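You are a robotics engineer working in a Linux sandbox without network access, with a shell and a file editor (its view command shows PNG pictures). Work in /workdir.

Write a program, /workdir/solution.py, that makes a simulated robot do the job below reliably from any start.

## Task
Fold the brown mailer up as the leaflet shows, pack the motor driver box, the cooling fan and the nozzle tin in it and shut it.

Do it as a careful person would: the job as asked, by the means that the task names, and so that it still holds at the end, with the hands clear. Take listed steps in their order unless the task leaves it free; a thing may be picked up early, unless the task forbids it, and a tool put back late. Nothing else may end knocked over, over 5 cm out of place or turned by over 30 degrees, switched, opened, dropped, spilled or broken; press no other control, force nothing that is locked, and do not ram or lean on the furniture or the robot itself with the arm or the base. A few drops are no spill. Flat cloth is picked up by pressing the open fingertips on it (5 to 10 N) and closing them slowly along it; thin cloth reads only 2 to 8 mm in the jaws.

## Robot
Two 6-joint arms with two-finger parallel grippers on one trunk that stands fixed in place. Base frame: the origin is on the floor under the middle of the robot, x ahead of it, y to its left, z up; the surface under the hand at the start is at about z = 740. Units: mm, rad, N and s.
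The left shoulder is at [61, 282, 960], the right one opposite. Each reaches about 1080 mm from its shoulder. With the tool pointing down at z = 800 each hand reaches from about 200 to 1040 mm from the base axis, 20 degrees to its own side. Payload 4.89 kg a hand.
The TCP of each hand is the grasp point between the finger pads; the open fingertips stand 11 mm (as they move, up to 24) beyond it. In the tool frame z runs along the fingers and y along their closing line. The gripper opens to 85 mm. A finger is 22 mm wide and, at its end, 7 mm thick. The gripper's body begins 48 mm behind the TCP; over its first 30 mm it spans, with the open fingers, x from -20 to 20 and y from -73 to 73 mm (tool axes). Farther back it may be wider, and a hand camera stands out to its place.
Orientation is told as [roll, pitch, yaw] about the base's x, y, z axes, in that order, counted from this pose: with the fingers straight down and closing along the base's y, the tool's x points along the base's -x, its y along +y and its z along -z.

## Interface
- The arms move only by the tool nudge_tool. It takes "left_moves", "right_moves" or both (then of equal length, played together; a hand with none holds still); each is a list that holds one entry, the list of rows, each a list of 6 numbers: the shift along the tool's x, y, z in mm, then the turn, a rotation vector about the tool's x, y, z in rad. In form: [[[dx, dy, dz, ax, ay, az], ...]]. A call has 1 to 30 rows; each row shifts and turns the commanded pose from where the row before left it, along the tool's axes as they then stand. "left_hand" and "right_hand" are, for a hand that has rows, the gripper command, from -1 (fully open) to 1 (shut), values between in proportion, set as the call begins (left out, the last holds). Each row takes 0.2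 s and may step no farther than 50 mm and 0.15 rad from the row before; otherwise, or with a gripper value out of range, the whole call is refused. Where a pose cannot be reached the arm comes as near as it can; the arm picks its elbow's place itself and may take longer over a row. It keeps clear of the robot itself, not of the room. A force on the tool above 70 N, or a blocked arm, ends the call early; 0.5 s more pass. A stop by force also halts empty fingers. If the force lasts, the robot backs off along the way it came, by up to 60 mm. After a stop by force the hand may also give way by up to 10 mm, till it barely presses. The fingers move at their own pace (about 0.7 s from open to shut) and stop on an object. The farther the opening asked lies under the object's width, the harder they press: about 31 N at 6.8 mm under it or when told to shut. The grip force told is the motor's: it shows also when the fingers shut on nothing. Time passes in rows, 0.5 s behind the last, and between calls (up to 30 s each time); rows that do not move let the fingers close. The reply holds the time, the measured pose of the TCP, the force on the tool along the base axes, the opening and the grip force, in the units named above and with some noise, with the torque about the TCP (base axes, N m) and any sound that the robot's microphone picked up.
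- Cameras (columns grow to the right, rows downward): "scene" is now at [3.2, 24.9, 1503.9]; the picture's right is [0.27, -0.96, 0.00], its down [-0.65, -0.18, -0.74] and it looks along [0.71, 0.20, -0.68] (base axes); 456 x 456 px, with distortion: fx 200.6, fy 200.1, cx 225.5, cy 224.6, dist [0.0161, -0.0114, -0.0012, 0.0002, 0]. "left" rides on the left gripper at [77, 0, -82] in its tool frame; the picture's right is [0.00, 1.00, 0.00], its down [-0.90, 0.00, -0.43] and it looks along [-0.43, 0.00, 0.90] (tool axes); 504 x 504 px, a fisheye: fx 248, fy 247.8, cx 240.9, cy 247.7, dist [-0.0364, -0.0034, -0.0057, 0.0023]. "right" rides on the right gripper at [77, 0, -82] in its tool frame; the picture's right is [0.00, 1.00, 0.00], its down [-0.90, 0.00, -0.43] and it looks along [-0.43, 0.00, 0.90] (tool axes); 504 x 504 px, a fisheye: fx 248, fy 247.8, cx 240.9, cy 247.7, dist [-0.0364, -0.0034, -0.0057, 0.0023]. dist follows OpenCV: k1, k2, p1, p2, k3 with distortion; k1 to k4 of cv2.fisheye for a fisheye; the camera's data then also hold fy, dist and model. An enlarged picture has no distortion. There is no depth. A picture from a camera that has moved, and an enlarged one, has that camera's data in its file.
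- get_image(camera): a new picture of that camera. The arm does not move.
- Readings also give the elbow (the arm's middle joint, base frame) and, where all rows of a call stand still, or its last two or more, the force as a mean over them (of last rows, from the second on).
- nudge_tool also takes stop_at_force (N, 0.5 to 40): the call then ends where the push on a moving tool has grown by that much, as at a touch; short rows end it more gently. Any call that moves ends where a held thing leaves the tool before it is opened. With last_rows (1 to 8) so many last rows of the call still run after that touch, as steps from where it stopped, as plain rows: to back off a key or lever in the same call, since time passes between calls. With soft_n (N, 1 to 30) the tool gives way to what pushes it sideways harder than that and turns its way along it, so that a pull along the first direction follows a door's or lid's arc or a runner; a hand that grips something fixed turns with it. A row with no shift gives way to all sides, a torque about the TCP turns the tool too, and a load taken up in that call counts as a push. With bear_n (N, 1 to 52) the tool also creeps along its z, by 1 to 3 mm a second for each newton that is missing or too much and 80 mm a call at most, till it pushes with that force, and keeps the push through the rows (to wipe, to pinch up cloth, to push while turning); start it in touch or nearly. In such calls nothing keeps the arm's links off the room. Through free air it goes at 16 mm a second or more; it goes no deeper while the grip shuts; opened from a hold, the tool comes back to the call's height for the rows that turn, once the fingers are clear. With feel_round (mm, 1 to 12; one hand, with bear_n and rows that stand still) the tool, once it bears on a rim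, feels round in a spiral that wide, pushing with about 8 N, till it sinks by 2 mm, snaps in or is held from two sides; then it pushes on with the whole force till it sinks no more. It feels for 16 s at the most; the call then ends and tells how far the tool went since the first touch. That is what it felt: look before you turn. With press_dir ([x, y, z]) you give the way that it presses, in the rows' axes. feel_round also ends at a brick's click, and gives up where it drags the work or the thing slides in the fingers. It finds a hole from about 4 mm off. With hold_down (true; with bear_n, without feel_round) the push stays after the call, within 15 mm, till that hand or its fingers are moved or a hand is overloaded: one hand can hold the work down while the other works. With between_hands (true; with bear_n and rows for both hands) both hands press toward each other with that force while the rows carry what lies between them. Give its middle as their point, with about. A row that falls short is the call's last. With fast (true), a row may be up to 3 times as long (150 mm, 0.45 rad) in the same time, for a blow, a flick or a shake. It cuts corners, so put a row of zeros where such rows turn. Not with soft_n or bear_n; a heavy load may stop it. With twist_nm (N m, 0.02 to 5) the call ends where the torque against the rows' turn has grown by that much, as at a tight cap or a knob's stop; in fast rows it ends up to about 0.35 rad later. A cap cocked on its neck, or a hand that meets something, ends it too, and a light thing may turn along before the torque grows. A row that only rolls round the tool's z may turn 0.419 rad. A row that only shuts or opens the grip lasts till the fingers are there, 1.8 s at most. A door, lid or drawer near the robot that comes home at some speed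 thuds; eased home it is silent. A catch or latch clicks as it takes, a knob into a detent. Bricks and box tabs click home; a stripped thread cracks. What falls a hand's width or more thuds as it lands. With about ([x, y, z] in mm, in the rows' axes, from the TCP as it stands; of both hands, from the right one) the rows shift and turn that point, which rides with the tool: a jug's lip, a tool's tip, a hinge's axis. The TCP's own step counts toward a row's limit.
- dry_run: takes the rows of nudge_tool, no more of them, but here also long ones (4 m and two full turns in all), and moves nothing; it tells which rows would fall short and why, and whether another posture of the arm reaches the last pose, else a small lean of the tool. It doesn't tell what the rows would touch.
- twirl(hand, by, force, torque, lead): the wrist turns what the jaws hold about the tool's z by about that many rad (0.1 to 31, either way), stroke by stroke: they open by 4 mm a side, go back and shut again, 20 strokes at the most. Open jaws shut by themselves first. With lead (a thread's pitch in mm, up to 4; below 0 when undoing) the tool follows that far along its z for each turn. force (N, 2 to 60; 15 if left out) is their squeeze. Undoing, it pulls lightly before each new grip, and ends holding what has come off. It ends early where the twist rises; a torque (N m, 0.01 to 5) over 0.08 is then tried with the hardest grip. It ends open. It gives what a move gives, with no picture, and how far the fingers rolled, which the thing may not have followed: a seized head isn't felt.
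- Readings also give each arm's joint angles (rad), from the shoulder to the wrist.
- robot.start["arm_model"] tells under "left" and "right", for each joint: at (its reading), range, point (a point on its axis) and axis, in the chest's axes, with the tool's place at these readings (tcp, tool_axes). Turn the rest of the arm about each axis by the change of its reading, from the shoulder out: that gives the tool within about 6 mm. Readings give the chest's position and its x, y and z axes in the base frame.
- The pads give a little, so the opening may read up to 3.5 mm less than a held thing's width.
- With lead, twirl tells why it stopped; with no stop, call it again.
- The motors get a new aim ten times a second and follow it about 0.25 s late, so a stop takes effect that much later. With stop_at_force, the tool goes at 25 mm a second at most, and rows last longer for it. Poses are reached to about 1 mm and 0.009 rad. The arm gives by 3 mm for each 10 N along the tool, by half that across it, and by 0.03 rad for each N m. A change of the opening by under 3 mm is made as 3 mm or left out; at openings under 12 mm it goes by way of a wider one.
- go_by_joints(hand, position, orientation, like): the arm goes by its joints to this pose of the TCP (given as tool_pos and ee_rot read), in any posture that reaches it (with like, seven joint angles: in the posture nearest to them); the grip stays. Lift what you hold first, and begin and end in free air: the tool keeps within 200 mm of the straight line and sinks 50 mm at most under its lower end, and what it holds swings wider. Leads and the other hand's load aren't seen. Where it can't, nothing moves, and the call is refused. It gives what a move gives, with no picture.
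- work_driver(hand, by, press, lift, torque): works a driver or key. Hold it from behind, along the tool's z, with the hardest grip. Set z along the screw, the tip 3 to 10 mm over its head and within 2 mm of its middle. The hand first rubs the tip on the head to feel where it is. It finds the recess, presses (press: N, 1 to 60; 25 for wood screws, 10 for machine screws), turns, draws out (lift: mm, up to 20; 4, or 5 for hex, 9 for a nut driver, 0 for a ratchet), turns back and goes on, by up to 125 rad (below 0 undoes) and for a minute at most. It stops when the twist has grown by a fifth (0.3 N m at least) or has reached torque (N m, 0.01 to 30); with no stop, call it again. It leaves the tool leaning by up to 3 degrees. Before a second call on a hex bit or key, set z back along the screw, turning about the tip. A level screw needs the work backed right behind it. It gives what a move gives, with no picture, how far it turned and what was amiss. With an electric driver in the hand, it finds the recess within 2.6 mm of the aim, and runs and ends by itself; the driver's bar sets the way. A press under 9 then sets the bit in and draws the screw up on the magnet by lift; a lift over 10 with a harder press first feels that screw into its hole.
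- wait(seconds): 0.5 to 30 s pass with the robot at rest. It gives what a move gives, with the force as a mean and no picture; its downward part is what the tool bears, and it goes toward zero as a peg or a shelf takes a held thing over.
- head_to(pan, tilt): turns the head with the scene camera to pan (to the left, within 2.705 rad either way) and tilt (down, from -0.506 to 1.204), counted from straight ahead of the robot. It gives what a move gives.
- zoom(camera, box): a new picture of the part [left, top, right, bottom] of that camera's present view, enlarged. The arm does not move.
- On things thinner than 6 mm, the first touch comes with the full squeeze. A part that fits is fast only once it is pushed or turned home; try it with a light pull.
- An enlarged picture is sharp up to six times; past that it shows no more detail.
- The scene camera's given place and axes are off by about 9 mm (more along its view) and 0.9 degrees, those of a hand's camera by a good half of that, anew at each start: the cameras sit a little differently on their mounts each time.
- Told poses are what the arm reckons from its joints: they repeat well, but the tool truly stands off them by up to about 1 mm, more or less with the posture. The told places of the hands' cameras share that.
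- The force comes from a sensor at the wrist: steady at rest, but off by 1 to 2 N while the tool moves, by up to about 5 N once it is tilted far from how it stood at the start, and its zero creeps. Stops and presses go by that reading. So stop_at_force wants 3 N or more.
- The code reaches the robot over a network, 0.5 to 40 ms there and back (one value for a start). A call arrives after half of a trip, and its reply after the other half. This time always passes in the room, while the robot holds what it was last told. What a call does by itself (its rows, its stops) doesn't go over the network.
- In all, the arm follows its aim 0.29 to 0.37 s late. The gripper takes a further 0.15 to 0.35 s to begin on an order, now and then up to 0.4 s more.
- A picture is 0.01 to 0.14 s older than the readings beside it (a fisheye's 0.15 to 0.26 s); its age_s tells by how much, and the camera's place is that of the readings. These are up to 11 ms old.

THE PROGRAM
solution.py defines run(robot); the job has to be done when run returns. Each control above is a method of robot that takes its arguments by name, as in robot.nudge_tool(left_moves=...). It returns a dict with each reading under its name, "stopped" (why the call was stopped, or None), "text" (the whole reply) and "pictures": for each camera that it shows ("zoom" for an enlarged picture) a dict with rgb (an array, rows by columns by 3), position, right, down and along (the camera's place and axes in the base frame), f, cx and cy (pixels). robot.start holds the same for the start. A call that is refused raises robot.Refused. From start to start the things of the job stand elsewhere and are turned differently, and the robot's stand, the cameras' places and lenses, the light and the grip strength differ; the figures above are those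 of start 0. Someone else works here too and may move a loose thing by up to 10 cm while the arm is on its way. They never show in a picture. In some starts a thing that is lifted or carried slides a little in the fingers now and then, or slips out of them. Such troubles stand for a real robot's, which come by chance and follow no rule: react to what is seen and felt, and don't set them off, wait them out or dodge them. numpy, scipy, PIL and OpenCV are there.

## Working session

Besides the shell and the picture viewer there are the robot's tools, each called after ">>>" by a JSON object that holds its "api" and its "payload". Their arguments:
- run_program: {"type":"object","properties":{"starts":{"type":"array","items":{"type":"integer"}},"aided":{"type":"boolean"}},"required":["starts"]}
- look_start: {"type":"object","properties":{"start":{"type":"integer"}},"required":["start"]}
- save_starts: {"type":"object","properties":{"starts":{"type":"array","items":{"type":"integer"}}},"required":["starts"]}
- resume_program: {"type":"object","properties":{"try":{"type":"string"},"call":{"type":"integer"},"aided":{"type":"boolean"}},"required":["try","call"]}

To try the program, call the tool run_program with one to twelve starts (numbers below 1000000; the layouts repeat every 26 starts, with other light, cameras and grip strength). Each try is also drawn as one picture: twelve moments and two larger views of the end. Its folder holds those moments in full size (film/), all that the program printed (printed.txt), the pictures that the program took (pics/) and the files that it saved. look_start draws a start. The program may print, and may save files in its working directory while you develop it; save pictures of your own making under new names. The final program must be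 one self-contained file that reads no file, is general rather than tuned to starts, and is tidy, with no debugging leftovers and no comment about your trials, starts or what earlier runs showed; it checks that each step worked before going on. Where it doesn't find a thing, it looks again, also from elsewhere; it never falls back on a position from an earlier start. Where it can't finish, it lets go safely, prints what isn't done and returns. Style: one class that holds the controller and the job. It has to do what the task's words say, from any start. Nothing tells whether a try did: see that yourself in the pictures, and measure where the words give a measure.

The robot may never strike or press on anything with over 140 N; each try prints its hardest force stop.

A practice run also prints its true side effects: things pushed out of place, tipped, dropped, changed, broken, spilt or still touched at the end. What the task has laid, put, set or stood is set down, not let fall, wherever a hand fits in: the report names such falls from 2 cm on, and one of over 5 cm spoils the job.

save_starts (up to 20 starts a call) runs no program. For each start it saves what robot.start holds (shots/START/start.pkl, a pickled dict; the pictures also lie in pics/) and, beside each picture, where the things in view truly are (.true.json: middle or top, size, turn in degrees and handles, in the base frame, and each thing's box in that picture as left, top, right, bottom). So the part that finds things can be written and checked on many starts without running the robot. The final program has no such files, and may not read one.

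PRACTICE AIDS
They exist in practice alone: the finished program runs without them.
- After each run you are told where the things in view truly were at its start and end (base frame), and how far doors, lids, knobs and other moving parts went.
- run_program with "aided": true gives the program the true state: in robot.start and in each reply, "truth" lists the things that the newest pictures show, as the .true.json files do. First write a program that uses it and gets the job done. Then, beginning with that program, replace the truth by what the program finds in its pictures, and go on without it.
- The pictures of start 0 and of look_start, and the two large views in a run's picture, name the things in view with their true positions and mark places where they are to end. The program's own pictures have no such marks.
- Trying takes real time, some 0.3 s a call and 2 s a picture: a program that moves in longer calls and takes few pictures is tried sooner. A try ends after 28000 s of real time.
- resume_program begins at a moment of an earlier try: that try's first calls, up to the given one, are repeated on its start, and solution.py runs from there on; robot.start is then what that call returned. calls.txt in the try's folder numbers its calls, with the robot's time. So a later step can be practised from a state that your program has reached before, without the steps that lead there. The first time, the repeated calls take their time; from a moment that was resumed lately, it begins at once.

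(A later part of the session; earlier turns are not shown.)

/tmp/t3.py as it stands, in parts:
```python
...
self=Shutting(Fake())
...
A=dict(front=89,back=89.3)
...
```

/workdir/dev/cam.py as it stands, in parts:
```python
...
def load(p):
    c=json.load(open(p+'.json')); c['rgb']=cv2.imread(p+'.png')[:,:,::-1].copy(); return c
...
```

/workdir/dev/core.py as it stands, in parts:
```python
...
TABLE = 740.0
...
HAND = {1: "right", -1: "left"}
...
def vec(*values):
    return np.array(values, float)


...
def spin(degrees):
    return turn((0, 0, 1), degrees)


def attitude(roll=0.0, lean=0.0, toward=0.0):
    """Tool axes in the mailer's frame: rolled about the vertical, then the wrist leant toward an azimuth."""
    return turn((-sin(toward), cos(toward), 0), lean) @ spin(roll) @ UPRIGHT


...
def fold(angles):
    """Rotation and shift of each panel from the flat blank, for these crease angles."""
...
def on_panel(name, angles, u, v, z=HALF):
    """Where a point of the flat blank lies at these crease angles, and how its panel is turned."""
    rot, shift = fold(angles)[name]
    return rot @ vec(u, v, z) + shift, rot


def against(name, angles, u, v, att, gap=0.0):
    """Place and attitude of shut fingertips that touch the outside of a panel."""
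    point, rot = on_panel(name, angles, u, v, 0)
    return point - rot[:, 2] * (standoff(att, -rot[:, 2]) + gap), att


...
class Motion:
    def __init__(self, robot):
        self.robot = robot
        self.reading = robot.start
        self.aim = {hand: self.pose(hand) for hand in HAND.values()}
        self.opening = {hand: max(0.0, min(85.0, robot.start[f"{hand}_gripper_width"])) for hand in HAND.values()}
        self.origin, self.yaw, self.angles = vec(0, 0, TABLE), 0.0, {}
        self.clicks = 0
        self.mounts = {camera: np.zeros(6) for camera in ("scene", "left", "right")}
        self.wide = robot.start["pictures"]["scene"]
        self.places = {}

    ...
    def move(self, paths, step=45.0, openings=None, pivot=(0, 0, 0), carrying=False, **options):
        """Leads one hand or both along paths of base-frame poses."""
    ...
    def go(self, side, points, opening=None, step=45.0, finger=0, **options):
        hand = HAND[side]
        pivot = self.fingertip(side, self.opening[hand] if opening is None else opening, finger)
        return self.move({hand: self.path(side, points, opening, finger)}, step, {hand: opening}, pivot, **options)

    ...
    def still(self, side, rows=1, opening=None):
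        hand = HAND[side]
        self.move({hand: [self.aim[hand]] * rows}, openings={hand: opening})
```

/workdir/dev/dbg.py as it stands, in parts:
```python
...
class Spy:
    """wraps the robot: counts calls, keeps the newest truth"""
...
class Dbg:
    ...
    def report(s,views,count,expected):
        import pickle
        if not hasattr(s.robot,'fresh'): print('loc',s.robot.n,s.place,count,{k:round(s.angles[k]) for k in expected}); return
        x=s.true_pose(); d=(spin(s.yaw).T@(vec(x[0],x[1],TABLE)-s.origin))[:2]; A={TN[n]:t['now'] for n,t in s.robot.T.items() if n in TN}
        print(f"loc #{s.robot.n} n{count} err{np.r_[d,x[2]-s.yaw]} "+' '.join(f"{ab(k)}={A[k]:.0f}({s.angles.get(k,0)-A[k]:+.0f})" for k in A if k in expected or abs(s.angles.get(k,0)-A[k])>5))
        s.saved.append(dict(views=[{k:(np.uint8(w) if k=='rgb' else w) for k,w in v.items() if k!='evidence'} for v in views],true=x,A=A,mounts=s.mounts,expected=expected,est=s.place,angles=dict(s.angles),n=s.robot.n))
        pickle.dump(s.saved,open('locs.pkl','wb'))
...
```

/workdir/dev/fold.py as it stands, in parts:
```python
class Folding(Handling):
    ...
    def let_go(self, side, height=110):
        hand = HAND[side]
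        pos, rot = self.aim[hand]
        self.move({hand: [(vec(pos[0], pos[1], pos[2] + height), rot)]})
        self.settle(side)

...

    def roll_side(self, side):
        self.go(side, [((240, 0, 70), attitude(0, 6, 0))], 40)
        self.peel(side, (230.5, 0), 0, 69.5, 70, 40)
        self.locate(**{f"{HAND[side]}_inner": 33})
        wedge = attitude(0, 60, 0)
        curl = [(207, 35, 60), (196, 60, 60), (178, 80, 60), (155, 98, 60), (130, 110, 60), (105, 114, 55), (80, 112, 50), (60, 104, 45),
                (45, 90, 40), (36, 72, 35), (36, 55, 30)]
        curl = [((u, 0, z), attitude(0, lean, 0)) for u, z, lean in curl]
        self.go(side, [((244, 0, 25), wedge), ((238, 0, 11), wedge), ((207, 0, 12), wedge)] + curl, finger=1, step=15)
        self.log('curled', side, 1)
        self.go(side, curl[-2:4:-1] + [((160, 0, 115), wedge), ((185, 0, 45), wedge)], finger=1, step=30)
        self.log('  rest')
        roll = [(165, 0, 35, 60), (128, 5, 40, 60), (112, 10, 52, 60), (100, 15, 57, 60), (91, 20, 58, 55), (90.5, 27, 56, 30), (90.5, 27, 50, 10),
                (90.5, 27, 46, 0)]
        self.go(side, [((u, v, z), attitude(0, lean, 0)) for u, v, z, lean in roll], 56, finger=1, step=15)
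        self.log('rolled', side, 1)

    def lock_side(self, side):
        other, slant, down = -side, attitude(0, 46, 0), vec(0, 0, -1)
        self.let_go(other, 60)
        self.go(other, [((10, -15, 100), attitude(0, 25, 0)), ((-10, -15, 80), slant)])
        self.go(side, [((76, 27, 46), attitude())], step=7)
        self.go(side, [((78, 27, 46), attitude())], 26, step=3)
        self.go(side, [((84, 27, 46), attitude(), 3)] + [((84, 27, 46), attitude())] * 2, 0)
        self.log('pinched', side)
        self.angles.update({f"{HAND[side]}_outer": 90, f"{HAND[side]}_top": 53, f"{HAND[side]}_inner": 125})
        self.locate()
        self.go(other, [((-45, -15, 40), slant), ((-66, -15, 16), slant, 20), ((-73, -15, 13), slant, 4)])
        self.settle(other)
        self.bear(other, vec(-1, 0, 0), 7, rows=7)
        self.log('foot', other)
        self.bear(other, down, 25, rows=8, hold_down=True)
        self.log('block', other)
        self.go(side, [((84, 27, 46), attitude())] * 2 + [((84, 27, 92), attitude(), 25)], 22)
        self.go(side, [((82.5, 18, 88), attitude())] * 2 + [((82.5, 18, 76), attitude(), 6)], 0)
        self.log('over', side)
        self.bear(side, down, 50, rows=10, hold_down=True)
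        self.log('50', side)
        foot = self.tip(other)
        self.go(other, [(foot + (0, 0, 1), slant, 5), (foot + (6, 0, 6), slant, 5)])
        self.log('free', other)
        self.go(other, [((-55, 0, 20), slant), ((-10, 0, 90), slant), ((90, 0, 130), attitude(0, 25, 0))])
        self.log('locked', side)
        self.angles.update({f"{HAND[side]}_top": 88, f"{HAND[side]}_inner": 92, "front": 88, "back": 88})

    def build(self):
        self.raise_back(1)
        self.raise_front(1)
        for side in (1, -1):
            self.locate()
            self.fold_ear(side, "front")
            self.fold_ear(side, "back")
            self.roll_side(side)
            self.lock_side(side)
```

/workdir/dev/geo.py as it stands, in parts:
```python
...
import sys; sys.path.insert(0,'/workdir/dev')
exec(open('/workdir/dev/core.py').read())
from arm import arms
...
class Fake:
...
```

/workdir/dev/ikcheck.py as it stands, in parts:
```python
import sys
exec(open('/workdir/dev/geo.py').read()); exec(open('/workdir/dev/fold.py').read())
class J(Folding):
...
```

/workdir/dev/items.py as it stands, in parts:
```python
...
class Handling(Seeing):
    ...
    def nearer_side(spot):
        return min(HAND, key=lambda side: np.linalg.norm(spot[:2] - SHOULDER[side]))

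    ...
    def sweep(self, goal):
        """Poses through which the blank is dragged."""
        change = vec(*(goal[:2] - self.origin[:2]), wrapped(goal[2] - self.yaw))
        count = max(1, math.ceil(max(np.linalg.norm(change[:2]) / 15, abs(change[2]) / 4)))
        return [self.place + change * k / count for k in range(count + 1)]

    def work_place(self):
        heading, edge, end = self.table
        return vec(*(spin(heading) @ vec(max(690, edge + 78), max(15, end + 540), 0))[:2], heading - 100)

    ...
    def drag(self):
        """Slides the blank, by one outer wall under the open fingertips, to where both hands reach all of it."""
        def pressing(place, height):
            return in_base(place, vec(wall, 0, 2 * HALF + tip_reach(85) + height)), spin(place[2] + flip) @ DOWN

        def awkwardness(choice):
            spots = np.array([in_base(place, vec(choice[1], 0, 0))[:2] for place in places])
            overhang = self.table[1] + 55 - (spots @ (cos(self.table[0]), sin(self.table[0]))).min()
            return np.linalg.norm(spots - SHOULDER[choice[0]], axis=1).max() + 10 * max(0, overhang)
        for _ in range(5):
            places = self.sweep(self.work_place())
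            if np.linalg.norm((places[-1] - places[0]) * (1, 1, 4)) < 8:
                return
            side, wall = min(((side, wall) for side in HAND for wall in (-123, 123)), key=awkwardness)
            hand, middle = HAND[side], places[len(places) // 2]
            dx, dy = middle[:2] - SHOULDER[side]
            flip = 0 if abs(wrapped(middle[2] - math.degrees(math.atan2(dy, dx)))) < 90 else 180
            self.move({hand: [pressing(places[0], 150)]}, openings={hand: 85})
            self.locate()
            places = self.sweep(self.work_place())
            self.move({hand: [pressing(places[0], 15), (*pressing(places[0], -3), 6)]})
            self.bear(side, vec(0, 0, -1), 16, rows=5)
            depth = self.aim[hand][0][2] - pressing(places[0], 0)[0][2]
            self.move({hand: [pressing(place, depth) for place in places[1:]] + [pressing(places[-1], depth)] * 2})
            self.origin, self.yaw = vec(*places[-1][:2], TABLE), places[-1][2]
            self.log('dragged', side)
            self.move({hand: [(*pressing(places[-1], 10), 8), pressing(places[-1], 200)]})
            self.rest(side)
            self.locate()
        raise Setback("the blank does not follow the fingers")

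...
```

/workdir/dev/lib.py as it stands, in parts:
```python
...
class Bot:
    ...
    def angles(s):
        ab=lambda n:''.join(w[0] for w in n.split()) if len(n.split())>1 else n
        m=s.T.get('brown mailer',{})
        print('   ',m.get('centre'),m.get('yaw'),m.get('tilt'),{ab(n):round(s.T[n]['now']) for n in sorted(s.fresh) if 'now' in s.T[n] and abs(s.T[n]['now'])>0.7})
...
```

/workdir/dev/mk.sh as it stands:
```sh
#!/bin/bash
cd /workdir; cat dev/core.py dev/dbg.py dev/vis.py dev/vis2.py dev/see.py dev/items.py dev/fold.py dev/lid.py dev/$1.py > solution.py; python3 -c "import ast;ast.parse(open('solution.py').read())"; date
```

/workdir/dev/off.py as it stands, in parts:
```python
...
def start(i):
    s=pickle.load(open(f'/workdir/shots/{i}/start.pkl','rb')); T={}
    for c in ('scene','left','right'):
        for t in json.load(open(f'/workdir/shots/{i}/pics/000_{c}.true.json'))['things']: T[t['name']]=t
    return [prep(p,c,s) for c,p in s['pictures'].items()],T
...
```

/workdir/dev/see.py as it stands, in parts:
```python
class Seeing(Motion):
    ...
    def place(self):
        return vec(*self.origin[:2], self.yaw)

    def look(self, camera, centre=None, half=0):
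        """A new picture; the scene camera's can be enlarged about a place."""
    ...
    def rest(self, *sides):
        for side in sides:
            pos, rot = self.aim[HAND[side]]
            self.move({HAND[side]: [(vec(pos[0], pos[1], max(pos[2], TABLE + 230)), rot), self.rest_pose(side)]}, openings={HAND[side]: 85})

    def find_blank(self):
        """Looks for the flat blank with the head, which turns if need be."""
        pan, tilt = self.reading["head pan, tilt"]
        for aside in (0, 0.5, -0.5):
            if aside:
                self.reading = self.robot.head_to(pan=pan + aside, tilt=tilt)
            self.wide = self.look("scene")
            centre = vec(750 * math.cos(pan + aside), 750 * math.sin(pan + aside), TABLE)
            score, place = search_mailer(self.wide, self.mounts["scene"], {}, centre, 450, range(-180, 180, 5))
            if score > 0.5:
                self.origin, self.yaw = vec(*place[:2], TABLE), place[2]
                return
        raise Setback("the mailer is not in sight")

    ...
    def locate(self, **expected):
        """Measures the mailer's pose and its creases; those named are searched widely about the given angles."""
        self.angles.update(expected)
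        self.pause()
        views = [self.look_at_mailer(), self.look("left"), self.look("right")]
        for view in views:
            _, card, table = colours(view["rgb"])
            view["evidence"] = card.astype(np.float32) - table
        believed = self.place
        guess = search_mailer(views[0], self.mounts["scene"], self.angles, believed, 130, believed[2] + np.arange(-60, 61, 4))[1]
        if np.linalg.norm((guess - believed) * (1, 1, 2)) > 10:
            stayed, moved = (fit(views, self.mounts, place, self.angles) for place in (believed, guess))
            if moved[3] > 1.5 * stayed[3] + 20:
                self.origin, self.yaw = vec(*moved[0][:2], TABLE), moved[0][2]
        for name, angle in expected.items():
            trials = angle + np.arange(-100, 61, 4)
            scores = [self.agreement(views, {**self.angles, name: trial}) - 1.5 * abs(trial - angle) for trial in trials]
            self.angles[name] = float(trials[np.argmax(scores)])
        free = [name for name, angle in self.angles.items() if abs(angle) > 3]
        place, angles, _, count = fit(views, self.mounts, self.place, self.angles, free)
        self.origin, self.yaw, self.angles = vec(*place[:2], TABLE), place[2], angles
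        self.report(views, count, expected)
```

>>> {"api": "run_program", "payload": {"starts": [26,28,41], "aided": true}}

```text
start 26: the program ran to its end; ended at 549 s after 363 calls; force stops 0; side effects: mailer on the floor; picture: runs/043_start26/film.png
truly, at the start (base frame, mm): brown mailer middle [716.0, 123.0, 741.0], turned -93.0 degrees; motor driver box middle [703.0, 449.0, 748.0], turned 118.0 degrees; brown mailer inside top [720.0, 123.0, 743.0], turned -93.0 degrees; cooling fan middle [962.0, -162.0, 748.0], turned 163.0 degrees; nozzle tin middle [701.0, -158.0, 748.0], turned -175.0 degrees; brown mailer left front ear middle [632.0, 238.0, 741.0], turned to -0.0 degrees (shut 90.0, open 0.0); brown mailer right inner wall middle [705.0, -75.0, 741.0], turned to 0.0 degrees (shut 90.0, open 0.0); brown mailer left wall top middle [724.0, 284.0, 741.0], turned to 0.0 degrees (shut 90.0, open 0.0); brown mailer right front ear middle [620.0, 18.0, 741.0], turned to -0.0 degrees (shut 90.0, open 0.0); brown mailer left inner wall middle [726.0, 321.0, 741.0], turned to 0.0 degrees (shut 90.0, open 0.0); brown mailer left outer wall middle [722.0, 246.0, 741.0], turned to -0.0 degrees (shut 90.0, open 0.0); brown mailer right wall top middle [707.0, -38.0, 741.0], turned to 0.0 degrees (shut 90.0, open 0.0); brown mailer front wall middle [625.0, 128.0, 741.0], turned to 0.0 degrees (shut 90.0, open 0.0); brown mailer right outer wall middle [709.0, 0.0, 741.0], turned to -0.0 degrees (shut 90.0, open 0.0); brown mailer left back ear middle [811.0, 228.0, 741.0], turned to 0.0 degrees (shut 90.0, open 0.0); brown mailer right back ear middle [799.0, 8.0, 741.0], turned to 0.0 degrees (shut 90.0, open 0.0)
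truly, at the end (base frame, mm): brown mailer middle [745.0, -71.0, 55.0], turned 43.0 degrees; motor driver box middle [706.0, 127.0, 748.0], turned 175.0 degrees; brown mailer inside top [743.0, -68.0, 52.0], turned 43.0 degrees; cooling fan middle [723.0, 55.0, 748.0], turned 171.0 degrees; nozzle tin middle [671.0, 65.0, 748.0], turned 138.0 degrees
truly, parts that move: brown mailer left front ear turns from 90 (shut) to 0 (open) degrees: -0 at the start, -78.9 to 172 on the way, 89.5 at the end; brown mailer right inner wall turns from 90 (shut) to 0 (open) degrees: 0 at the start, 0 to 126.8 on the way, 89.6 at the end; brown mailer left wall top turns from 90 (shut) to 0 (open) degrees: 0 at the start, -1.2 to 68.7 on the way, 56 at the end; brown mailer right front ear turns from 90 (shut) to 0 (open) degrees: -0 at the start, -78.9 to 168.6 on the way, 89.9 at the end; brown mailer left inner wall turns from 90 (shut) to 0 (open) degrees: 0 at the start, 0 to 128.9 on the way, 113.4 at the end; brown mailer left outer wall turns from 90 (shut) to 0 (open) degrees: -0 at the start, -0 to 90.4 on the way, 89.7 at the end; brown mailer right wall top turns from 90 (shut) to 0 (open) degrees: 0 at the start, -1 to 99.1 on the way, 52.3 at the end; brown mailer front wall turns from 90 (shut) to 0 (open) degrees: 0 at the start, 0 to 162 on the way, 87.1 at the end
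90(+18) ri=65(+26) lbe=89(+0) rbe=90(+6) lid=-25(-6)
peeled #252 t396 tip[185.3   0.4  66.2] F[1.2 0.1 0.2] w41/0 off[ 1.2 -0.8 -0.2] lbe=89 li=21 ri=61 rt=99
loc #257 n360 err[ 1.9 -1.3 -0.3] lfe=90(+21) ri=61(+30) rfe=90(-5) li=21(-1) rbe=90(+6)
rolled #261 t415 tip[91.  27.2 46.4] F[0.4 0.9 1.6] w57/0 off[ 1.8 -0.9 -0.1] back=86 li=112 lo=89 lt=9
pinched #266 t423 tip[84.1 26.7 45.8] F[ 0.1  0.1 -0.5] w20/20 off[-4.3 -1.7 -0.1] tilt1 back=77 front=86 li=126 lt=30 rbe=86
loc #270 n225 err[ 1.8 -2.5 -0.4] lfe=90(+26) ri=61(+36) lt=35(-27) rfe=90(-5) rt=52(+47) ro=90(-29) rbe=86(+10)
50 #276 t439 tip[83.  18.8 73.2] F[ 4.2 -8.7 48.5] w0/22 off[ 3.1 -2.9 -0.9] back=81 li=113 lt=66 rbe=169 ri=85
locked #278 t443 tip[82.9 18.  34.6] F[ 0.3 -0.   1. ] w0/21 off[177.   -8.6  -1.1] tilt43 lt=56 ri=90
  >> 280 heard: thud, thud
loc #285 n0 err[150.   61.5 138.1] lfe=90(+27) ri=90(+7) lt=56(+32) rfe=90(-5) li=113(-21) rt=52(+47) ro=90(-29) rbe=169(-73) back=82(+6)
BUILT #286 t451 off[150.   61.5 138.1] tilt61 
motor driver box 0.87 #289 t455 err[1.4 0.7] -1 z748
motor driver box 0.86 #292 t459 err[ 1.5 -0.3] -1 z748
loc #300 n1 err[145.6  62.1 139.4] lfe=90(+27) ri=90(+7) lt=56(+32) rfe=90(-5) li=113(-21) rt=52(+47) ro=90(-29) rbe=169(-73)
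set -1.5 None #305 t477 tip[13.5  3.8  6.4] F[0.7 0.  0.2] w49/27 off[145.6  62.1 139.4] tilt61 
opened motor driver box #306 t479 tip[13.5  3.8  8.8] F[0.6 0.  0.7] w55/0 err[ 1.4 -1.6] 0 z748
pushed #308 t484 tip[-0.  3. 13.] F[ 1.  -0.2  0.6] w0/16 err[ 4.2 -1.8] 0 z748
cooling fan 0.84 #313 t491 err[ 0.6 -1.3] -4 z748
cooling fan 0.84 #316 t494 err[ 0.5 -0.3] -4 z748
loc #324 n0 err[145.6  62.1 139.4] lfe=90(+27) ri=90(+7) lt=56(+32) rfe=90(-5) li=113(-21) rt=52(+47) ro=90(-29) rbe=169(-73)
set -6.3 None #329 t510 tip[23.3 27.1  4.8] F[0.1 0.7 2.2] w52/25 off[145.6  62.1 139.4] tilt61 
opened cooling fan #330 t512 tip[23.  26.4  6.4] F[-0.4  0.2  1.1] w55/0 err[ 0.9 -0.9] -3 z748
nozzle tin 0.97 #336 t519 err[ 1.7 -2.2] -35 z748
nozzle tin 0.95 #339 t521 err[ 1.7 -2.2] -35 z748
loc #347 n0 err[145.6  62.1 139.4] lfe=90(+27) ri=90(+7) lt=56(+32) rfe=90(-5) li=113(-21) rt=52(+47) ro=90(-29) rbe=169(-73)
set -7.4 None #352 t538 tip[ 20.  -26.    2.3] F[-0.7  0.   1.2] w45/27 off[145.6  62.1 139.4] tilt61 
opened nozzle tin #353 t540 tip[ 19.9 -26.    4.2] F[-0.6  0.6  0.2] w50/0 err[-0.2 -2.2] -36 z748
loc #362 n17 err[157.9  39.6 136.5] lfe=90(+27) ri=90(+7) lt=56(+32) rfe=90(-5) li=113(-21) rt=52(+47) ro=90(-29) rbe=169(-73)

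start 28: the program ran to its end; ended at 215 s after 154 calls; force stops 0; side effects: none; picture: runs/043_start28/film.png
truly, at the start (base frame, mm): brown mailer middle [812.0, -27.0, 741.0], turned 9.0 degrees; motor driver box middle [702.0, 326.0, 748.0], turned 101.0 degrees; brown mailer inside top [811.0, -23.0, 743.0], turned 9.0 degrees; cooling fan middle [738.0, -316.0, 748.0], turned -34.0 degrees; nozzle tin middle [649.0, -181.0, 748.0], turned -92.0 degrees; brown mailer left front ear middle [717.0, -133.0, 741.0], turned to -0.0 degrees (shut 90.0, open 0.0); brown mailer front wall middle [826.0, -116.0, 741.0], turned to 0.0 degrees (shut 90.0, open 0.0); brown mailer left wall top middle [653.0, -52.0, 741.0], turned to 0.0 degrees (shut 90.0, open 0.0); brown mailer left inner wall middle [616.0, -58.0, 741.0], turned to 0.0 degrees (shut 90.0, open 0.0); brown mailer left outer wall middle [690.0, -46.0, 741.0], turned to -0.0 degrees (shut 90.0, open 0.0); brown mailer left lid wing middle [682.0, 135.0, 741.0], turned to 0.0 degrees (shut 90.0, open 0.0); brown mailer tuck flap middle [770.0, 236.0, 741.0], turned to -0.0 degrees (shut 90.0, open 0.0); brown mailer lid middle [783.0, 151.0, 741.0], turned to -0.0 degrees (shut 90.0, open 0.0); brown mailer left back ear middle [689.0, 44.0, 741.0], turned to 0.0 degrees (shut 90.0, open 0.0); brown mailer right front ear middle [935.0, -98.0, 741.0], turned to -0.0 degrees (shut 90.0, open 0.0); brown mailer back wall middle [797.0, 63.0, 741.0], turned to -0.0 degrees (shut 90.0, open 0.0)
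truly, at the end (base frame, mm): brown mailer middle [694.0, 15.0, 742.0], turned -100.0 degrees; motor driver box middle [653.0, 349.0, 748.0], turned 170.0 degrees; brown mailer inside top [698.0, 15.0, 743.0], turned -100.0 degrees; cooling fan middle [809.0, -341.0, 748.0], turned -9.0 degrees; nozzle tin middle [697.0, -381.0, 748.0], turned -117.0 degrees; brown mailer right inner wall middle [661.0, -180.0, 742.0], turned to 0.0 degrees (shut 90.0, open 0.0); brown mailer left inner wall middle [727.0, 211.0, 742.0], turned to -0.0 degrees (shut 90.0, open 0.0); brown mailer right wall top middle [667.0, -143.0, 742.0], turned to 0.7 degrees (shut 90.0, open 0.0); brown mailer left front ear middle [624.0, 139.0, 742.0], turned to 0.1 degrees (shut 90.0, open 0.0); brown mailer left wall top middle [721.0, 174.0, 742.0], turned to 0.9 degrees (shut 90.0, open 0.0); brown mailer right outer wall middle [673.0, -106.0, 741.0], turned to -0.0 degrees (shut 90.0, open 0.0); brown mailer right front ear middle [587.0, -78.0, 742.0], turned to 0.1 degrees (shut 90.0, open 0.0); brown mailer left outer wall middle [714.0, 137.0, 742.0], turned to 0.0 degrees (shut 90.0, open 0.0); brown mailer right back ear middle [764.0, -108.0, 742.0], turned to 0.1 degrees (shut 90.0, open 0.0)
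truly, parts that move: brown mailer left front ear turns from 90 (shut) to 0 (open) degrees: -0 at the start, -0 to 0.1 on the way, 0.1 at the end; brown mailer front wall turns from 90 (shut) to 0 (open) degrees: 0 at the start, 0 to 0.1 on the way, 0.1 at the end; brown mailer left wall top turns from 90 (shut) to 0 (open) degrees: 0 at the start, 0 to 1 on the way, 0.9 at the end; brown mailer left inner wall turns from 90 (shut) to 0 (open) degrees: 0 at the start, 0 to 0 on the way, -0 at the end; brown mailer left outer wall turns from 90 (shut) to 0 (open) degrees: -0 at the start, -0 to -0 on the way, 0 at the end; brown mailer left lid wing turns from 90 (shut) to 0 (open) degrees: 0 at the start, 0 to 0.1 on the way, 0.1 at the end; brown mailer tuck flap turns from 90 (shut) to 0 (open) degrees: -0 at the start, -0 to -0 on the way, -0 at the end; brown mailer lid turns from 90 (shut) to 0 (open) degrees: -0 at the start, -0 to -0 on the way, 0 at the end
calibrated 1505 #31 t37 off[-0.2 -0.9 -0. ] 
loc #85 n437 err[-0.1 -0.8  0. ] 
dragged #88 t138 tip[122.   -1.    1.6] F[-3.5 -3.8 14.6] w86/4 off[-20.3  50.1  40.7] 
loc #95 n451 err[ 0.2 -0.5 -0. ] 
loc #100 n465 err[ 0.4 -0.6  0. ] 
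dragged #103 t157 tip[121.3   0.3   1.9] F[-0.6 -3.6 12.5] w86/3 off[-9.6 27.4 14.8] 
loc #109 n441 err[ 0.6 -0.3  0. ] 
loc #114 n478 err[ 0.9 -0.4  0.1] 
dragged #117 t174 tip[121.3   0.7   1.5] F[ 1.1 -1.5 13.3] w86/4 off[-4.5 17.7  8.2] 
loc #124 n441 err[ 0.7 -0.3  0.1] 
loc #129 n473 err[ 0.8 -0.1  0.1] 
dragged #132 t192 tip[123.2   1.7   1.9] F[ 1.1 -0.5 14.1] w86/3 off[-1.8 10.3  3.9] 
loc #138 n387 err[ 0.4 -0.3  0.1] 
loc #143 n424 err[0.3 0.2 0. ] 
dragged #146 t208 tip[121.1   3.3   0.9] F[ 0.3  2.9 13.1] w86/3 off[-1.1  5.5  0.6] 
loc #153 n401 err[ 0.5 -0.2  0.1] 
SETBACK the blank does not follow the fingers
end #153 t214 off[ 0.5 -0.2  0.1]

start 41: the program ran to its end; ended at 206 s after 152 calls; force stops 0; side effects: none; picture: runs/043_start41/film.png
truly, at the start (base frame, mm): brown mailer middle [759.0, 183.0, 741.0], turned -60.0 degrees; motor driver box middle [756.0, 425.0, 748.0], turned 94.0 degrees; brown mailer inside top [762.0, 185.0, 743.0], turned -60.0 degrees; cooling fan middle [877.0, -85.0, 748.0], turned 88.0 degrees; nozzle tin middle [832.0, -195.0, 748.0], turned -116.0 degrees; brown mailer left inner wall middle [659.0, 354.0, 741.0], turned to 0.0 degrees (shut 90.0, open 0.0); brown mailer left wall top middle [678.0, 322.0, 741.0], turned to 0.0 degrees (shut 90.0, open 0.0); brown mailer left front ear middle [626.0, 233.0, 741.0], turned to -0.0 degrees (shut 90.0, open 0.0); brown mailer left outer wall middle [697.0, 289.0, 741.0], turned to -0.0 degrees (shut 90.0, open 0.0); brown mailer left back ear middle [781.0, 323.0, 741.0], turned to 0.0 degrees (shut 90.0, open 0.0); brown mailer front wall middle [680.0, 137.0, 741.0], turned to 0.0 degrees (shut 90.0, open 0.0); brown mailer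 left lid wing middle [863.0, 362.0, 741.0], turned to 0.0 degrees (shut 90.0, open 0.0); brown mailer back wall middle [837.0, 229.0, 741.0], turned to -0.0 degrees (shut 90.0, open 0.0); brown mailer right front ear middle [737.0, 43.0, 741.0], turned to -0.0 degrees (shut 90.0, open 0.0)
truly, at the end (base frame, mm): brown mailer middle [706.0, 75.0, 741.0], turned -99.0 degrees; motor driver box middle [720.0, 493.0, 748.0], turned 170.0 degrees; brown mailer inside top [710.0, 74.0, 743.0], turned -99.0 degrees; cooling fan middle [847.0, -298.0, 748.0], turned 80.0 degrees; nozzle tin middle [748.0, -261.0, 748.0], turned -142.0 degrees; brown mailer right inner wall middle [676.0, -121.0, 742.0], turned to 0.0 degrees (shut 90.0, open 0.0); brown mailer right wall top middle [682.0, -84.0, 742.0], turned to 0.0 degrees (shut 90.0, open 0.0); brown mailer right outer wall middle [687.0, -47.0, 742.0], turned to 0.0 degrees (shut 90.0, open 0.0); brown mailer right front ear middle [601.0, -20.0, 742.0], turned to -0.0 degrees (shut 90.0, open 0.0); brown mailer left inner wall middle [737.0, 270.0, 742.0], turned to -0.0 degrees (shut 90.0, open 0.0); brown mailer right back ear middle [778.0, -48.0, 742.0], turned to 0.0 degrees (shut 90.0, open 0.0); brown mailer left wall top middle [731.0, 234.0, 742.0], turned to 0.6 degrees (shut 90.0, open 0.0); brown mailer left front ear middle [635.0, 197.0, 742.0], turned to 0.1 degrees (shut 90.0, open 0.0); brown mailer left outer wall middle [725.0, 196.0, 742.0], turned to 0.0 degrees (shut 90.0, open 0.0); brown mailer front wall middle [617.0, 89.0, 742.0], turned to 0.1 degrees (shut 90.0, open 0.0); brown mailer right lid wing middle [869.0, -54.0, 742.0], turned to 0.0 degrees (shut 90.0, open 0.0)
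truly, parts that move: brown mailer left inner wall turns from 90 (shut) to 0 (open) degrees: 0 at the start, 0 to 0 on the way, -0 at the end; brown mailer left wall top turns from 90 (shut) to 0 (open) degrees: 0 at the start, 0 to 0.6 on the way, 0.6 at the end; brown mailer left front ear turns from 90 (shut) to 0 (open) degrees: -0 at the start, -0 to 0.1 on the way, 0.1 at the end; brown mailer left outer wall turns from 90 (shut) to 0 (open) degrees: -0 at the start, -0 to -0 on the way, 0 at the end; brown mailer left back ear turns from 90 (shut) to 0 (open) degrees: 0 at the start, 0 to 0.1 on the way, 0.1 at the end; brown mailer front wall turns from 90 (shut) to 0 (open) degrees: 0 at the start, 0 to 0.1 on the way, 0.1 at the end; brown mailer left lid wing turns from 90 (shut) to 0 (open) degrees: 0 at the start, 0 to 0.1 on the way, 0.1 at the end; brown mailer back wall turns from 90 (shut) to 0 (open) degrees: -0 at the start, -0 to -0 on the way, 0 at the end
calibrated 1249 #31 t34 off[-0.2 -0.2 -0.1] 
loc #85 n429 err[-0.  -0.5 -0. ] 
dragged #88 t131 tip[124.8   2.3  -0.5] F[ 4.1 -0.8  8.7] w88/3 off[-18.7  30.2  14.5] 
loc #95 n405 err[-0.1 -0.4 -0. ] 
loc #100 n444 err[ 0.4 -0.4  0.1] 
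dragged #103 t149 tip[123.9   1.6   1.1] F[ 4.3 -0.2 13.2] w86/2 off[-4.8 13.8  5.2] 
loc #109 n378 err[-0.2 -0.4 -0. ] 
loc #114 n430 err[ 0.3 -0.2  0. ] 
dragged #117 t166 tip[123.2   1.7   1.4] F[ 2.4  0.3 11.9] w86/1 off[-2.3  8.7  2.8] 
loc #123 n380 err[ 0.  -0.4 -0.1] 
loc #128 n423 err[ 0.5 -0.4 -0. ] 
dragged #131 t183 tip[123.3   1.7   1.7] F[ 2.1  0.4 12.5] w86/1 off[-1.2  6.   1.9] 
loc #137 n362 err[-0.1 -0.4 -0.1] 
loc #142 n402 err[ 0.4 -0.2  0. ] 
dragged #145 t199 tip[122.9   1.9   1.7] F[ 1.   0.1 15.5] w86/0 off[-0.6  4.1  1.3] 
loc #151 n354 err[ 0.1 -0.3 -0. ] 
SETBACK the blank does not follow the fingers
end #151 t205 off[ 0.1 -0.3 -0. ]
```

```bash
cd /workdir
grep -n "" runs/043_start26/printed.txt | sed -n '/START/,/#252/p' | cut -d: -f2- | cut -c1-170
```

```text
START #123 t175 off[ 1.8 -0.8 -0.2] 
peeled #132 t194 tip[114.3 191.9  47. ] F[4.3 2.7 1.7] w41/2 off[ 1.  -0.6  0.3] rw=49
loc #137 n258 err[ 1.5 -1.7 -0.3] rw=20(-1)
pinched #140 t202 tip[104.8 186.8  29.9] F[3.8 0.8 1.2] w3/22 off[ 1.  -1.5 -0.1] back=5 lid=2 rw=28
pressed #149 t227 tip[38.2 20.7 24.7] F[ 3.4  1.3 38.1] w0/17 off[ 1.5 -1.7 -0.3] back=152 lbe=-47 lid=-59 rbe=-47 rw=21
released #150 t232 tip[170.  125.2  48.8] F[ 1.  -0.9  0.8] w0/21 off[ 1.6 -1.6 -0.4] back=77 lbe=-22 rbe=-22
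loc #154 n295 err[ 1.5 -1.6 -0.2] back=77(+2) lid=-59(+32)
peeled #165 t256 tip[ 30.4 -95.5  55.6] F[ 1.9 -4.1  0.2] w41/2 off[1.5 0.3 0.7] front=55 lid=-25
loc #170 n216 err[ 1.6 -1.  -0.2] front=23(-1) lbe=-22(+14) rw=21(+10)
pressed #175 t274 tip[29.1 -9.7 19.5] F[ 3.4 -1.2 37.4] w0/17 off[ 1.5 -1.2 -0.3] front=162 lfe=-79 rfe=-79
released #176 t276 tip[  44.6 -115.4   46.7] F[-0.  -1.2  1.2] w0/21 off[ 1.5 -1.2 -0.2] front=90 lfe=-41 rfe=-41
loc #180 n298 err[ 1.8 -1.4 -0.3] front=90(-0) lbe=-22(+27)
loc #184 n299 err[ 1.8 -1.4 -0.3] lbe=-22(+13)
front ear #186 t289 tip[ 49.5 -40.2  17.2] F[0.8 0.8 0.8] w0/22 off[ 1.8 -1.3 -0.4] front=81 rfe=169
loc #191 n313 err[ 2.1 -1.4 -0.5] rfe=90(-8)
back ear #193 t300 tip[48.9 40.8 18. ] F[ 1.8 -1.2  0.4] w0/22 off[ 2.1 -1.4 -0.5] rbe=171 rfe=90
loc #198 n353 err[ 1.7 -1.2 -0.4] rbe=88(+2)
peeled #203 t316 tip[186.7  -0.2  67. ] F[ 0.6  0.4 -0.5] w41/0 off[ 1.6 -1.2 -0.4] rbe=88 ri=20
loc #208 n320 err[ 1.5 -0.9 -0.3] ri=20(-1) rfe=90(-39)
rolled #212 t334 tip[90.3 27.6 46.8] F[ 0.8 -0.1  1. ] w57/0 off[ 1.5 -0.9 -0.3] rbe=90 ri=111 ro=90 rt=9
pinched #217 t343 tip[83.9 27.6 46.4] F[-0.   0.2 -0.7] w24/22 off[ 7.1 -2.   0.2] ri=124 rt=25
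loc #221 n250 err[ 1.4 -0.6 -0.2] rfe=90(-39) rt=26(+40) ro=90(-6) rbe=90(+6)
50 #227 t358 tip[82.9 18.6 74.9] F[ 9.5 -8.2 48.6] w0/17 off[-0.2 -2.1  1.2] back=80 lfe=-39 ri=118 rt=58
locked #229 t362 tip[82.1 19.2 74.2] F[ 7.6 -8.8 48.2] w0/17 off[-0.5 -1.8  0.9] back=82 rbe=91 ri=73 rt=71
loc #233 n308 err[ 1.5 -1.1 -0.5] ri=73(+19) rfe=90(-11) rbe=91(+6)
front ear #235 t370 tip[ 48.8 -40.6  14.7] F[-0.2  2.7 -1.1] w0/22 off[ 1.5 -0.4 -0.3] back=84 front=84 lfe=172 rt=91
loc #240 n348 err[ 1.5 -1.1 -0.2] lfe=90(+5) ri=70(+20) rbe=90(+6)
back ear #242 t381 tip[48.1 39.5 14.3] F[ 1.3 -0.8  2. ] w0/22 off[ 1.3 -0.8 -0.5] lbe=172 lfe=90 ri=66 rt=95
loc #247 n325 err[ 1.3 -1.  -0.3] lfe=90(+18) ri=65(+26) lbe=89(+0) rbe=90(+6) lid=-25(-6)
peeled #252 t396 tip[185.3   0.4  66.2] F[1.2 0.1 0.2] w41/0 off[ 1.2 -0.8 -0.2] lbe=89 li=21 ri=61 rt=99
```

```bash
cd /workdir && python3 - <<'E'
import pickle,cv2,numpy as np
L=pickle.load(open('runs/043_start26/locs.pkl','rb')); print([l['n'] for l in L])
S=[l for l in L if 205<l['n']<275]
ims=[cv2.resize(l['views'][0]['rgb'][110:350,110:350],(300,300)) for l in S]
L=pickle.load(open('runs/043_start28/locs.pkl','rb'))
ims+=[cv2.resize(l['views'][0]['rgb'],(300,300)) for l in L[:2]]
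ims+=[ims[0]*0]*(-len(ims)%4)
cv2.imwrite('/tmp/a.png',np.vstack([np.hstack(ims[k:k+4]) for k in range(0,len(ims),4)])[:,:,::-1]); print([l['n'] for l in S])
E
```

```text
[85, 95, 100, 109, 114, 123, 137, 154, 170, 180, 184, 191, 198, 208, 221, 233, 240, 247, 257, 270, 285, 300, 324, 347, 362]
[208, 221, 233, 240, 247, 257, 270]
```

View /tmp/a.png

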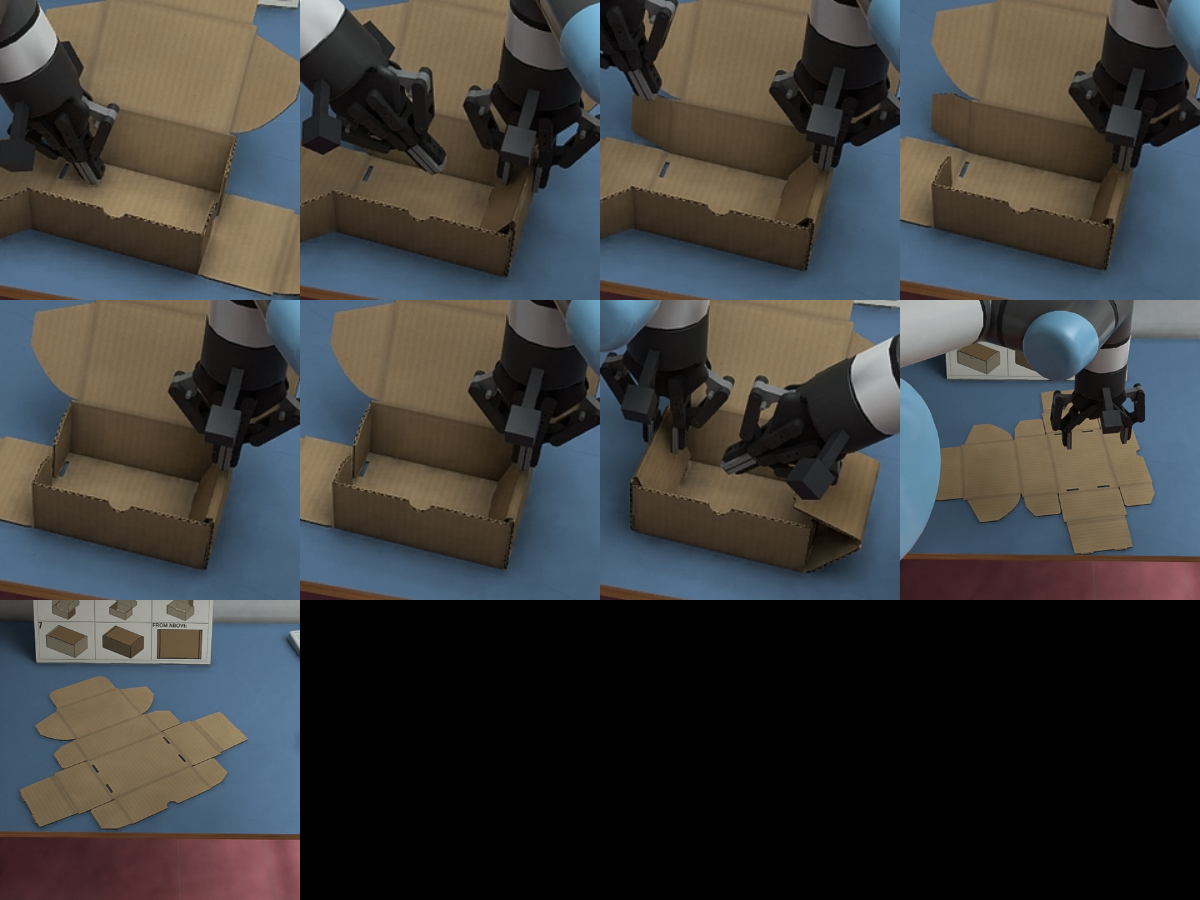

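```bash
cd /workdir && for r in 030 031 032 034; do echo == $r; grep -A7 -E "^rolled" runs/${r}_start4/printed.txt | cut -c1-150 | head -12; done; echo; head -12 runs/034_start4/printed.txt | cut -c1-150; grep -h "^pinched" runs/02[4-9]*/printed.txt | cut -c1-150
```

```text
== 030
== 031
rolled #70 t161 tip[90.5 25.2 46.8] F[1.  1.6 1.8] w56/0 off[0. 0. 0.] back=68 front=76 lbe=89 lfe=89 li=111 lo=89 lt=9
pinched #75 t171 tip[85.6 25.4 47. ] F[ 0.3 -0.1  2.8] w26/39 off[-8.9 -1.  -0.1] li=120 lt=23
block #77 t175 tip[-64.8 -17.1  24.9] F[24.5 -2.  14.1] w0/35 off[-6.5  0.9 -1. ] li=115 lt=39
on ridge #80 t181 tip[82.7 18.  51.4] F[ 1.   0.5 -0.1] w0/32 off[-56.4 -13.9 -26. ] lbe=73 lfe=76 li=70 lo=51 lt=18 rbe=75
foot #82 t185 tip[-82.2  -5.1   6.8] F[  7.6 -16.   23.9] w0/34 off[-65.9   0.2 -25.3] lfe=74 lo=47 rbe=73
42 #83 t187 tip[82.8 22.7  9.1] F[ 3.3  7.6 26.2] w0/32 off[-67.2   2.2 -25.5] 
52 #85 t190 tip[81.7 24.1  8.1] F[ 0.9  5.8 51. ] w0/33 off[-67.2   2.2 -25.5] rbe=71
SETBACK stopped in row 2 (left hand): the force on the tool passed its limit at 70 N (the readings are from after the stop) (hand on the other arm); t
== 032
rolled #10 t135 tip[91.4 25.7 45.9] F[1.  0.3 0.7] w56/1 off[0. 0. 0.] rbe=89 rfe=89 ri=114 ro=88 rt=9 rw=21
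pinched #15 t144 tip[85.5 25.4 45.4] F[-0.   0.3 -0.6] w14/14 off[ 3.6 -0.9 -0.1] ri=125 ro=90 rt=44
block #17 t148 tip[-70.9 -20.6   5.8] F[ 4.3 -1.9 14.3] w0/31 off[-0.3 -0.9  0.9] ri=121 rt=53
on ridge #20 t153 tip[83.8 18.5 75.4] F[ 3.6 -1.2 12.6] w0/32 off[ 0.  -0.2  0.4] 
foot #22 t156 tip[-77.2   0.2   8.1] F[ 6.7  2.2 -1. ] w0/31 off[ 0.1 -0.1  0.3] rt=60
42 #23 t159 tip[82.8 18.8 74.3] F[ 6.2 -6.6 42.4] w0/33 off[ 0.1 -0.1  0.3] back=82 ri=114 rt=66
52 #25 t162 tip[82.1 19.1 72.9] F[ 7.  -8.3 51.2] w0/34 off[ 0.1 -0.2  0.5] front=83 ri=102 rt=79
  >> 26 heard: click, click
--
rolled #42 t204 tip[91.5 24.8 45.1] F[1.4 0.4 0.1] w56/0 off[-0.2  0.3  0.1] lbe=84
pinched #47 t212 tip[85.9 24.1 45. ] F[ 0.7  0.2 -0.4] w11/0 off[6.2 0.4 0.4] back=88 lbe=76
block #49 t216 tip[-71.7 -19.9   6.7] F[ 3.  -3.1 16.5] w0/32 off[ 0.  -0.2  0.2] 
== 034

pinched #5 t216 tip[84.8 27.3 46.2] F[ 0.7  0.6 -0.7] w14/38 off[-2.4  0.9 -0.1] back=88 front=88 lbe=90 lfe=90 li=133 lo=90 lt=32 rfe=90 ri=86 rt=93
foot #7 t220 tip[-76.7 -16.1  12.4] F[5.5 0.7 0.2] w0/34 off[ 1.1 -0.4 -0.2] li=122 lt=57 lid=-31
block #8 t223 tip[-76.4 -15.8   6.8] F[ 7.2 -6.2 24.8] w0/34 off[ 1.1 -0.4 -0.2] 
over #10 t226 tip[82.6 18.2 76.1] F[0.6 0.5 0.3] w0/35 off[ 1.  -0.1 -0.1] li=120 lt=59
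  >> 11 heard: click, click
50 #11 t229 tip[82.2 18.6 70.6] F[  1.2 -10.1  48.1] w0/33 off[ 1.   0.  -0.3] li=86 lt=94
free #12 t231 tip[-69.2 -16.9   7.1] F[ 1.3 -0.9  2.6] w0/35 off[ 1.   0.  -0.3] 
locked #13 t233 tip[82.1 19.2 70.4] F[  0.8 -10.4  51.2] w0/33 off[ 0.8 -0.1 -0.4] ro=90 rw=21
built #16 t239 off[ 0.9  0.3 -0.2] rbe=90
pinched #14 t25 tip[105.5 186.4  28.4] F[ 5.3 -3.2  0.3] w3 off[-1.   0.4  0.9] back=3 lid=3 rw=28
```

```bash
cd /workdir
python3 - <<'E'
s=open('/workdir/dev/core.py').read()
s=s.replace('''        self.wide = robot.start["pictures"]["scene"]
''','''        self.wide = self.table = self.spots = self.bare = None
''')
open('/workdir/dev/core.py','w').write(s)
s=open('/workdir/dev/see.py').read()
s=s.replace('''        self.origin, self.yaw, self.angles = vec(*place[:2], TABLE), place[2], angles
''','''        self.origin, self.yaw = vec(*place[:2], TABLE), place[2]
        self.angles.update({name: angles[name] for name in expected})
''')
open('/workdir/dev/see.py','w').write(s)
s=open('/workdir/dev/dbg.py').read()
s=s.replace("n=s.robot.n))","n=s.robot.n,state={k:getattr(s,k) for k in ('origin','yaw','angles','mounts','opening','aim','table','places','clicks')}))")
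s=s.replace("        s.saved.append(dict(","        import copy\n        s.saved.append(copy.deepcopy(dict(").replace("'places','clicks')}))","'places','clicks')})))")
s=s.replace("for k in A if k in expected or abs(s.angles.get(k,0)-A[k])>5))","for k in A if k in expected))")
s+='''    def restore(s,state):
        for k,v in state.items(): setattr(s,k,v)
        s.wide=s.look('scene')
'''
open('/workdir/dev/dbg.py','w').write(s)
s=open('/workdir/dev/items.py').read()
s=s.replace("for _ in range(5):\n            places = self.sweep(self.work_place())\n            if np.linalg.norm((places[-1] - places[0]) * (1, 1, 4)) < 8:","for _ in range(8):\n            places = self.sweep(self.work_place())\n            if np.linalg.norm((places[-1] - places[0]) * (1, 0.6, 4)) < 8:")
s=s.replace('''            self.move({hand: [pressing(place, depth) for place in places[1:]] + [pressing(places[-1], depth)] * 2})
            self.origin, self.yaw = vec(*places[-1][:2], TABLE), places[-1][2]
            self.log('dragged', side)
            self.move({hand: [(*pressing(places[-1], 10), 8), pressing(places[-1], 200)]})
            self.rest(side)
            self.locate()
''','''            start = pressing(places[0], depth)[0]
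            extra = min(0.45, 25 / (abs(places[-1][2] - self.yaw) + 1))
            path = [(pos + 0.1 * (pos - start), spin(extra * (place[2] - self.yaw)) @ rot) for place in places for pos, rot in [pressing(place, depth)]]
            self.move({hand: path + path[-1:]})
            self.origin, self.yaw = vec(*places[-1][:2], TABLE), places[-1][2]
            self.log('dragged', side)
            self.let_go(side, 200)
            self.locate()
            if self.nearer_side(self.origin) != side:
                self.rest(side)
''')
s=s.replace('''            hand, middle = HAND[side], places[len(places) // 2]
''','''            hand, middle = HAND[side], places[len(places) // 2]
            self.rest(-side)
''').replace('''            if self.nearer_side(self.origin) != side:
                self.rest(side)
''','')
open('/workdir/dev/items.py','w').write(s)
s=open('/workdir/dev/fold.py').read()
s=s.replace('''    def lock_side(self, side):
        other, slant, down = -side, attitude(0, 46, 0), vec(0, 0, -1)
        self.let_go(other, 60)
        self.go(other, [((10, -15, 100), attitude(0, 25, 0)), ((-10, -15, 80), slant)])
''','''    def ear_grip(self, back, away=0.0):
        point, rot = on_panel("right_back_ear", {"back": back, "right_back_ear": -22}, 110 + 0.74 * away, 92 + 0.67 * away)
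        return point, rot @ attitude(42, 90, 42)

    def lock_side(self, side, first):
        other, slant, down = -side, attitude(0, 46, 0), vec(0, 0, -1)
        self.let_go(other, 60)
        if first:
            self.go(other, [((130, -10, 120), attitude(0, 35, -5)), ((190, 60, 110), attitude(60, 45, 10)), self.ear_grip(78, 60)], 40)
            self.go(other, [(*self.ear_grip(78), 20)])
            self.still(other, 1, 0)
            self.log('ear pinched', other)
            self.go(other, [self.ear_grip(back) for back in (81, 84, 87, 90, 92)])
            self.log('squared', other)
''')
s=s.replace('''        self.locate()
        self.go(other, [((-45, -15, 40), slant)''','''        if first:
            self.still(other, 1, 30)
            self.go(other, [self.ear_grip(90, 65), ((190, 40, 120), attitude(60, 45, 10)), ((130, -15, 130), attitude(0, 35, -5))])
        self.go(other, [((10, -15, 100), attitude(0, 25, 0)), ((-10, -15, 80), slant)])
        self.locate()
        self.go(other, [((-45, -15, 40), slant)''')
s=s.replace("self.lock_side(side)","self.lock_side(side, side > 0)")
s=s.replace('''    def roll_side(self, side):
''','''    def straighten_front(self, side):
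        def push(front, gap=0.0):
            return against("front", {"front": front}, 60, -112, attitude(45, 45, -45), gap)
        self.go(side, [((150, -85, 70), attitude(20, 45, -20)), push(78, 15)])
        self.go(side, [push(78), push(86), push(94), push(94)], step=8)
        self.log('front pushed', side)
        self.go(side, [push(80, 12), ((160, -80, 70), attitude(20, 45, -20))])
        self.log('front free')

    def roll_side(self, side):
''')
open('/workdir/dev/fold.py','w').write(s)
E
cat > dev/st.py <<'E'
# st.py run n : python source of the job's state at the locate that ended with call n
import sys,pickle,numpy as np
l=[l for l in pickle.load(open(f'/workdir/runs/{sys.argv[1]}/locs.pkl','rb')) if l['n']==int(sys.argv[2])][0]
st=l.get('state') or dict(origin=np.r_[l['est'][:2],740],yaw=l['est'][2],angles=l['angles'],mounts=l['mounts'])
np.set_printoptions(precision=6); print('array=np.array\nSTATE='+repr(st).replace('dtype=float32','dtype=np.float32'))
E
(python3 dev/st.py 043_start26 198; cat <<'E'
class Job(Shutting,Dbg):
    quiet=('edge','curled','rest','peeled')
def seq(j):
    j.straighten_front(1); j.roll_side(1); j.lock_side(1,True)
def run(robot):
    j=Job(Spy(robot)); j.restore(STATE); j.opening={'left':0,'right':0}; j.table=(0,575,-465)
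    try:
        seq(j); j.snap(half=150)
    except Setback as e:
        print('SETBACK',str(e)[:300]); j.log('end'); j.snap()
E
) > dev/e16.py
cat > /tmp/t.py <<'E'
import sys
exec(open('/workdir/dev/geo.py').read())
for f in ('vis','vis2','see','items','fold','lid'): exec(open(f'/workdir/dev/{f}.py').read())
class J(Shutting):
    def log(s,tag,*a,**k): print(tag,s.robot.n,end='; ')
    def snap(s,**k): pass
    def locate(s,**e): s.angles.update(e)
j=J(Fake()); j.origin=vec(703,90,TABLE); j.yaw=-100
j.go(-1,[((220,0,150),attitude())],0); j.go(1,[((220,0,150),attitude())],0)
exec(sys.argv[1])
E
python3 /tmp/t.py "
j.origin=vec(703,15,TABLE)
j.hold(-1,(45,29,2),attitude(0,25,-15),0); j.straighten_front(1); j.roll_side(1); j.lock_side(1,True); print()
A=dict(front=82,lid=-27,left_back_ear=-22,left_front_ear=-41)
for b,a,w in ((78,60,40),(78,30,40),(78,0,40),(92,0,3),(90,30,30)): print(b,a,clear(-1,*j.ear_grip(b,a),w,dict(A,back=b),lim=14))
print(clear(1,*against('front',{'front':94},60,-112,attitude(45,45,-45)),0,dict(A,front=94,back=78,right_front_ear=88),lim=14))
"; dev/mk.sh e16
```

```text
pressing 5; held 6; front pushed 8; front free 9; edge 13; peeled 14; rest 15; curled 17;   rest 18; rolled 19;   !! call 21 left bad1 jump0.26 low84 sinw2 0.77 q [  -1.   90.    0.    2.   38.   53. -132.]
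  !! call 22 left bad1 jump0.23 low132 sinw2 0.79 q [   1.   76.    0.   23.   59.   52. -130.]
ear pinched 23; squared 24; pinched 27; foot 32; block 33; over 35; 50 36; free 37; locked 38; 
78 60 
78 30 
78 0 TABLE:camera12
92 0 lbe:pad0,backing7,follower10,link11
90 30 lbe:pad14
front:pad1,backing0 rfe:backing11
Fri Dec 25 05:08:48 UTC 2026
```

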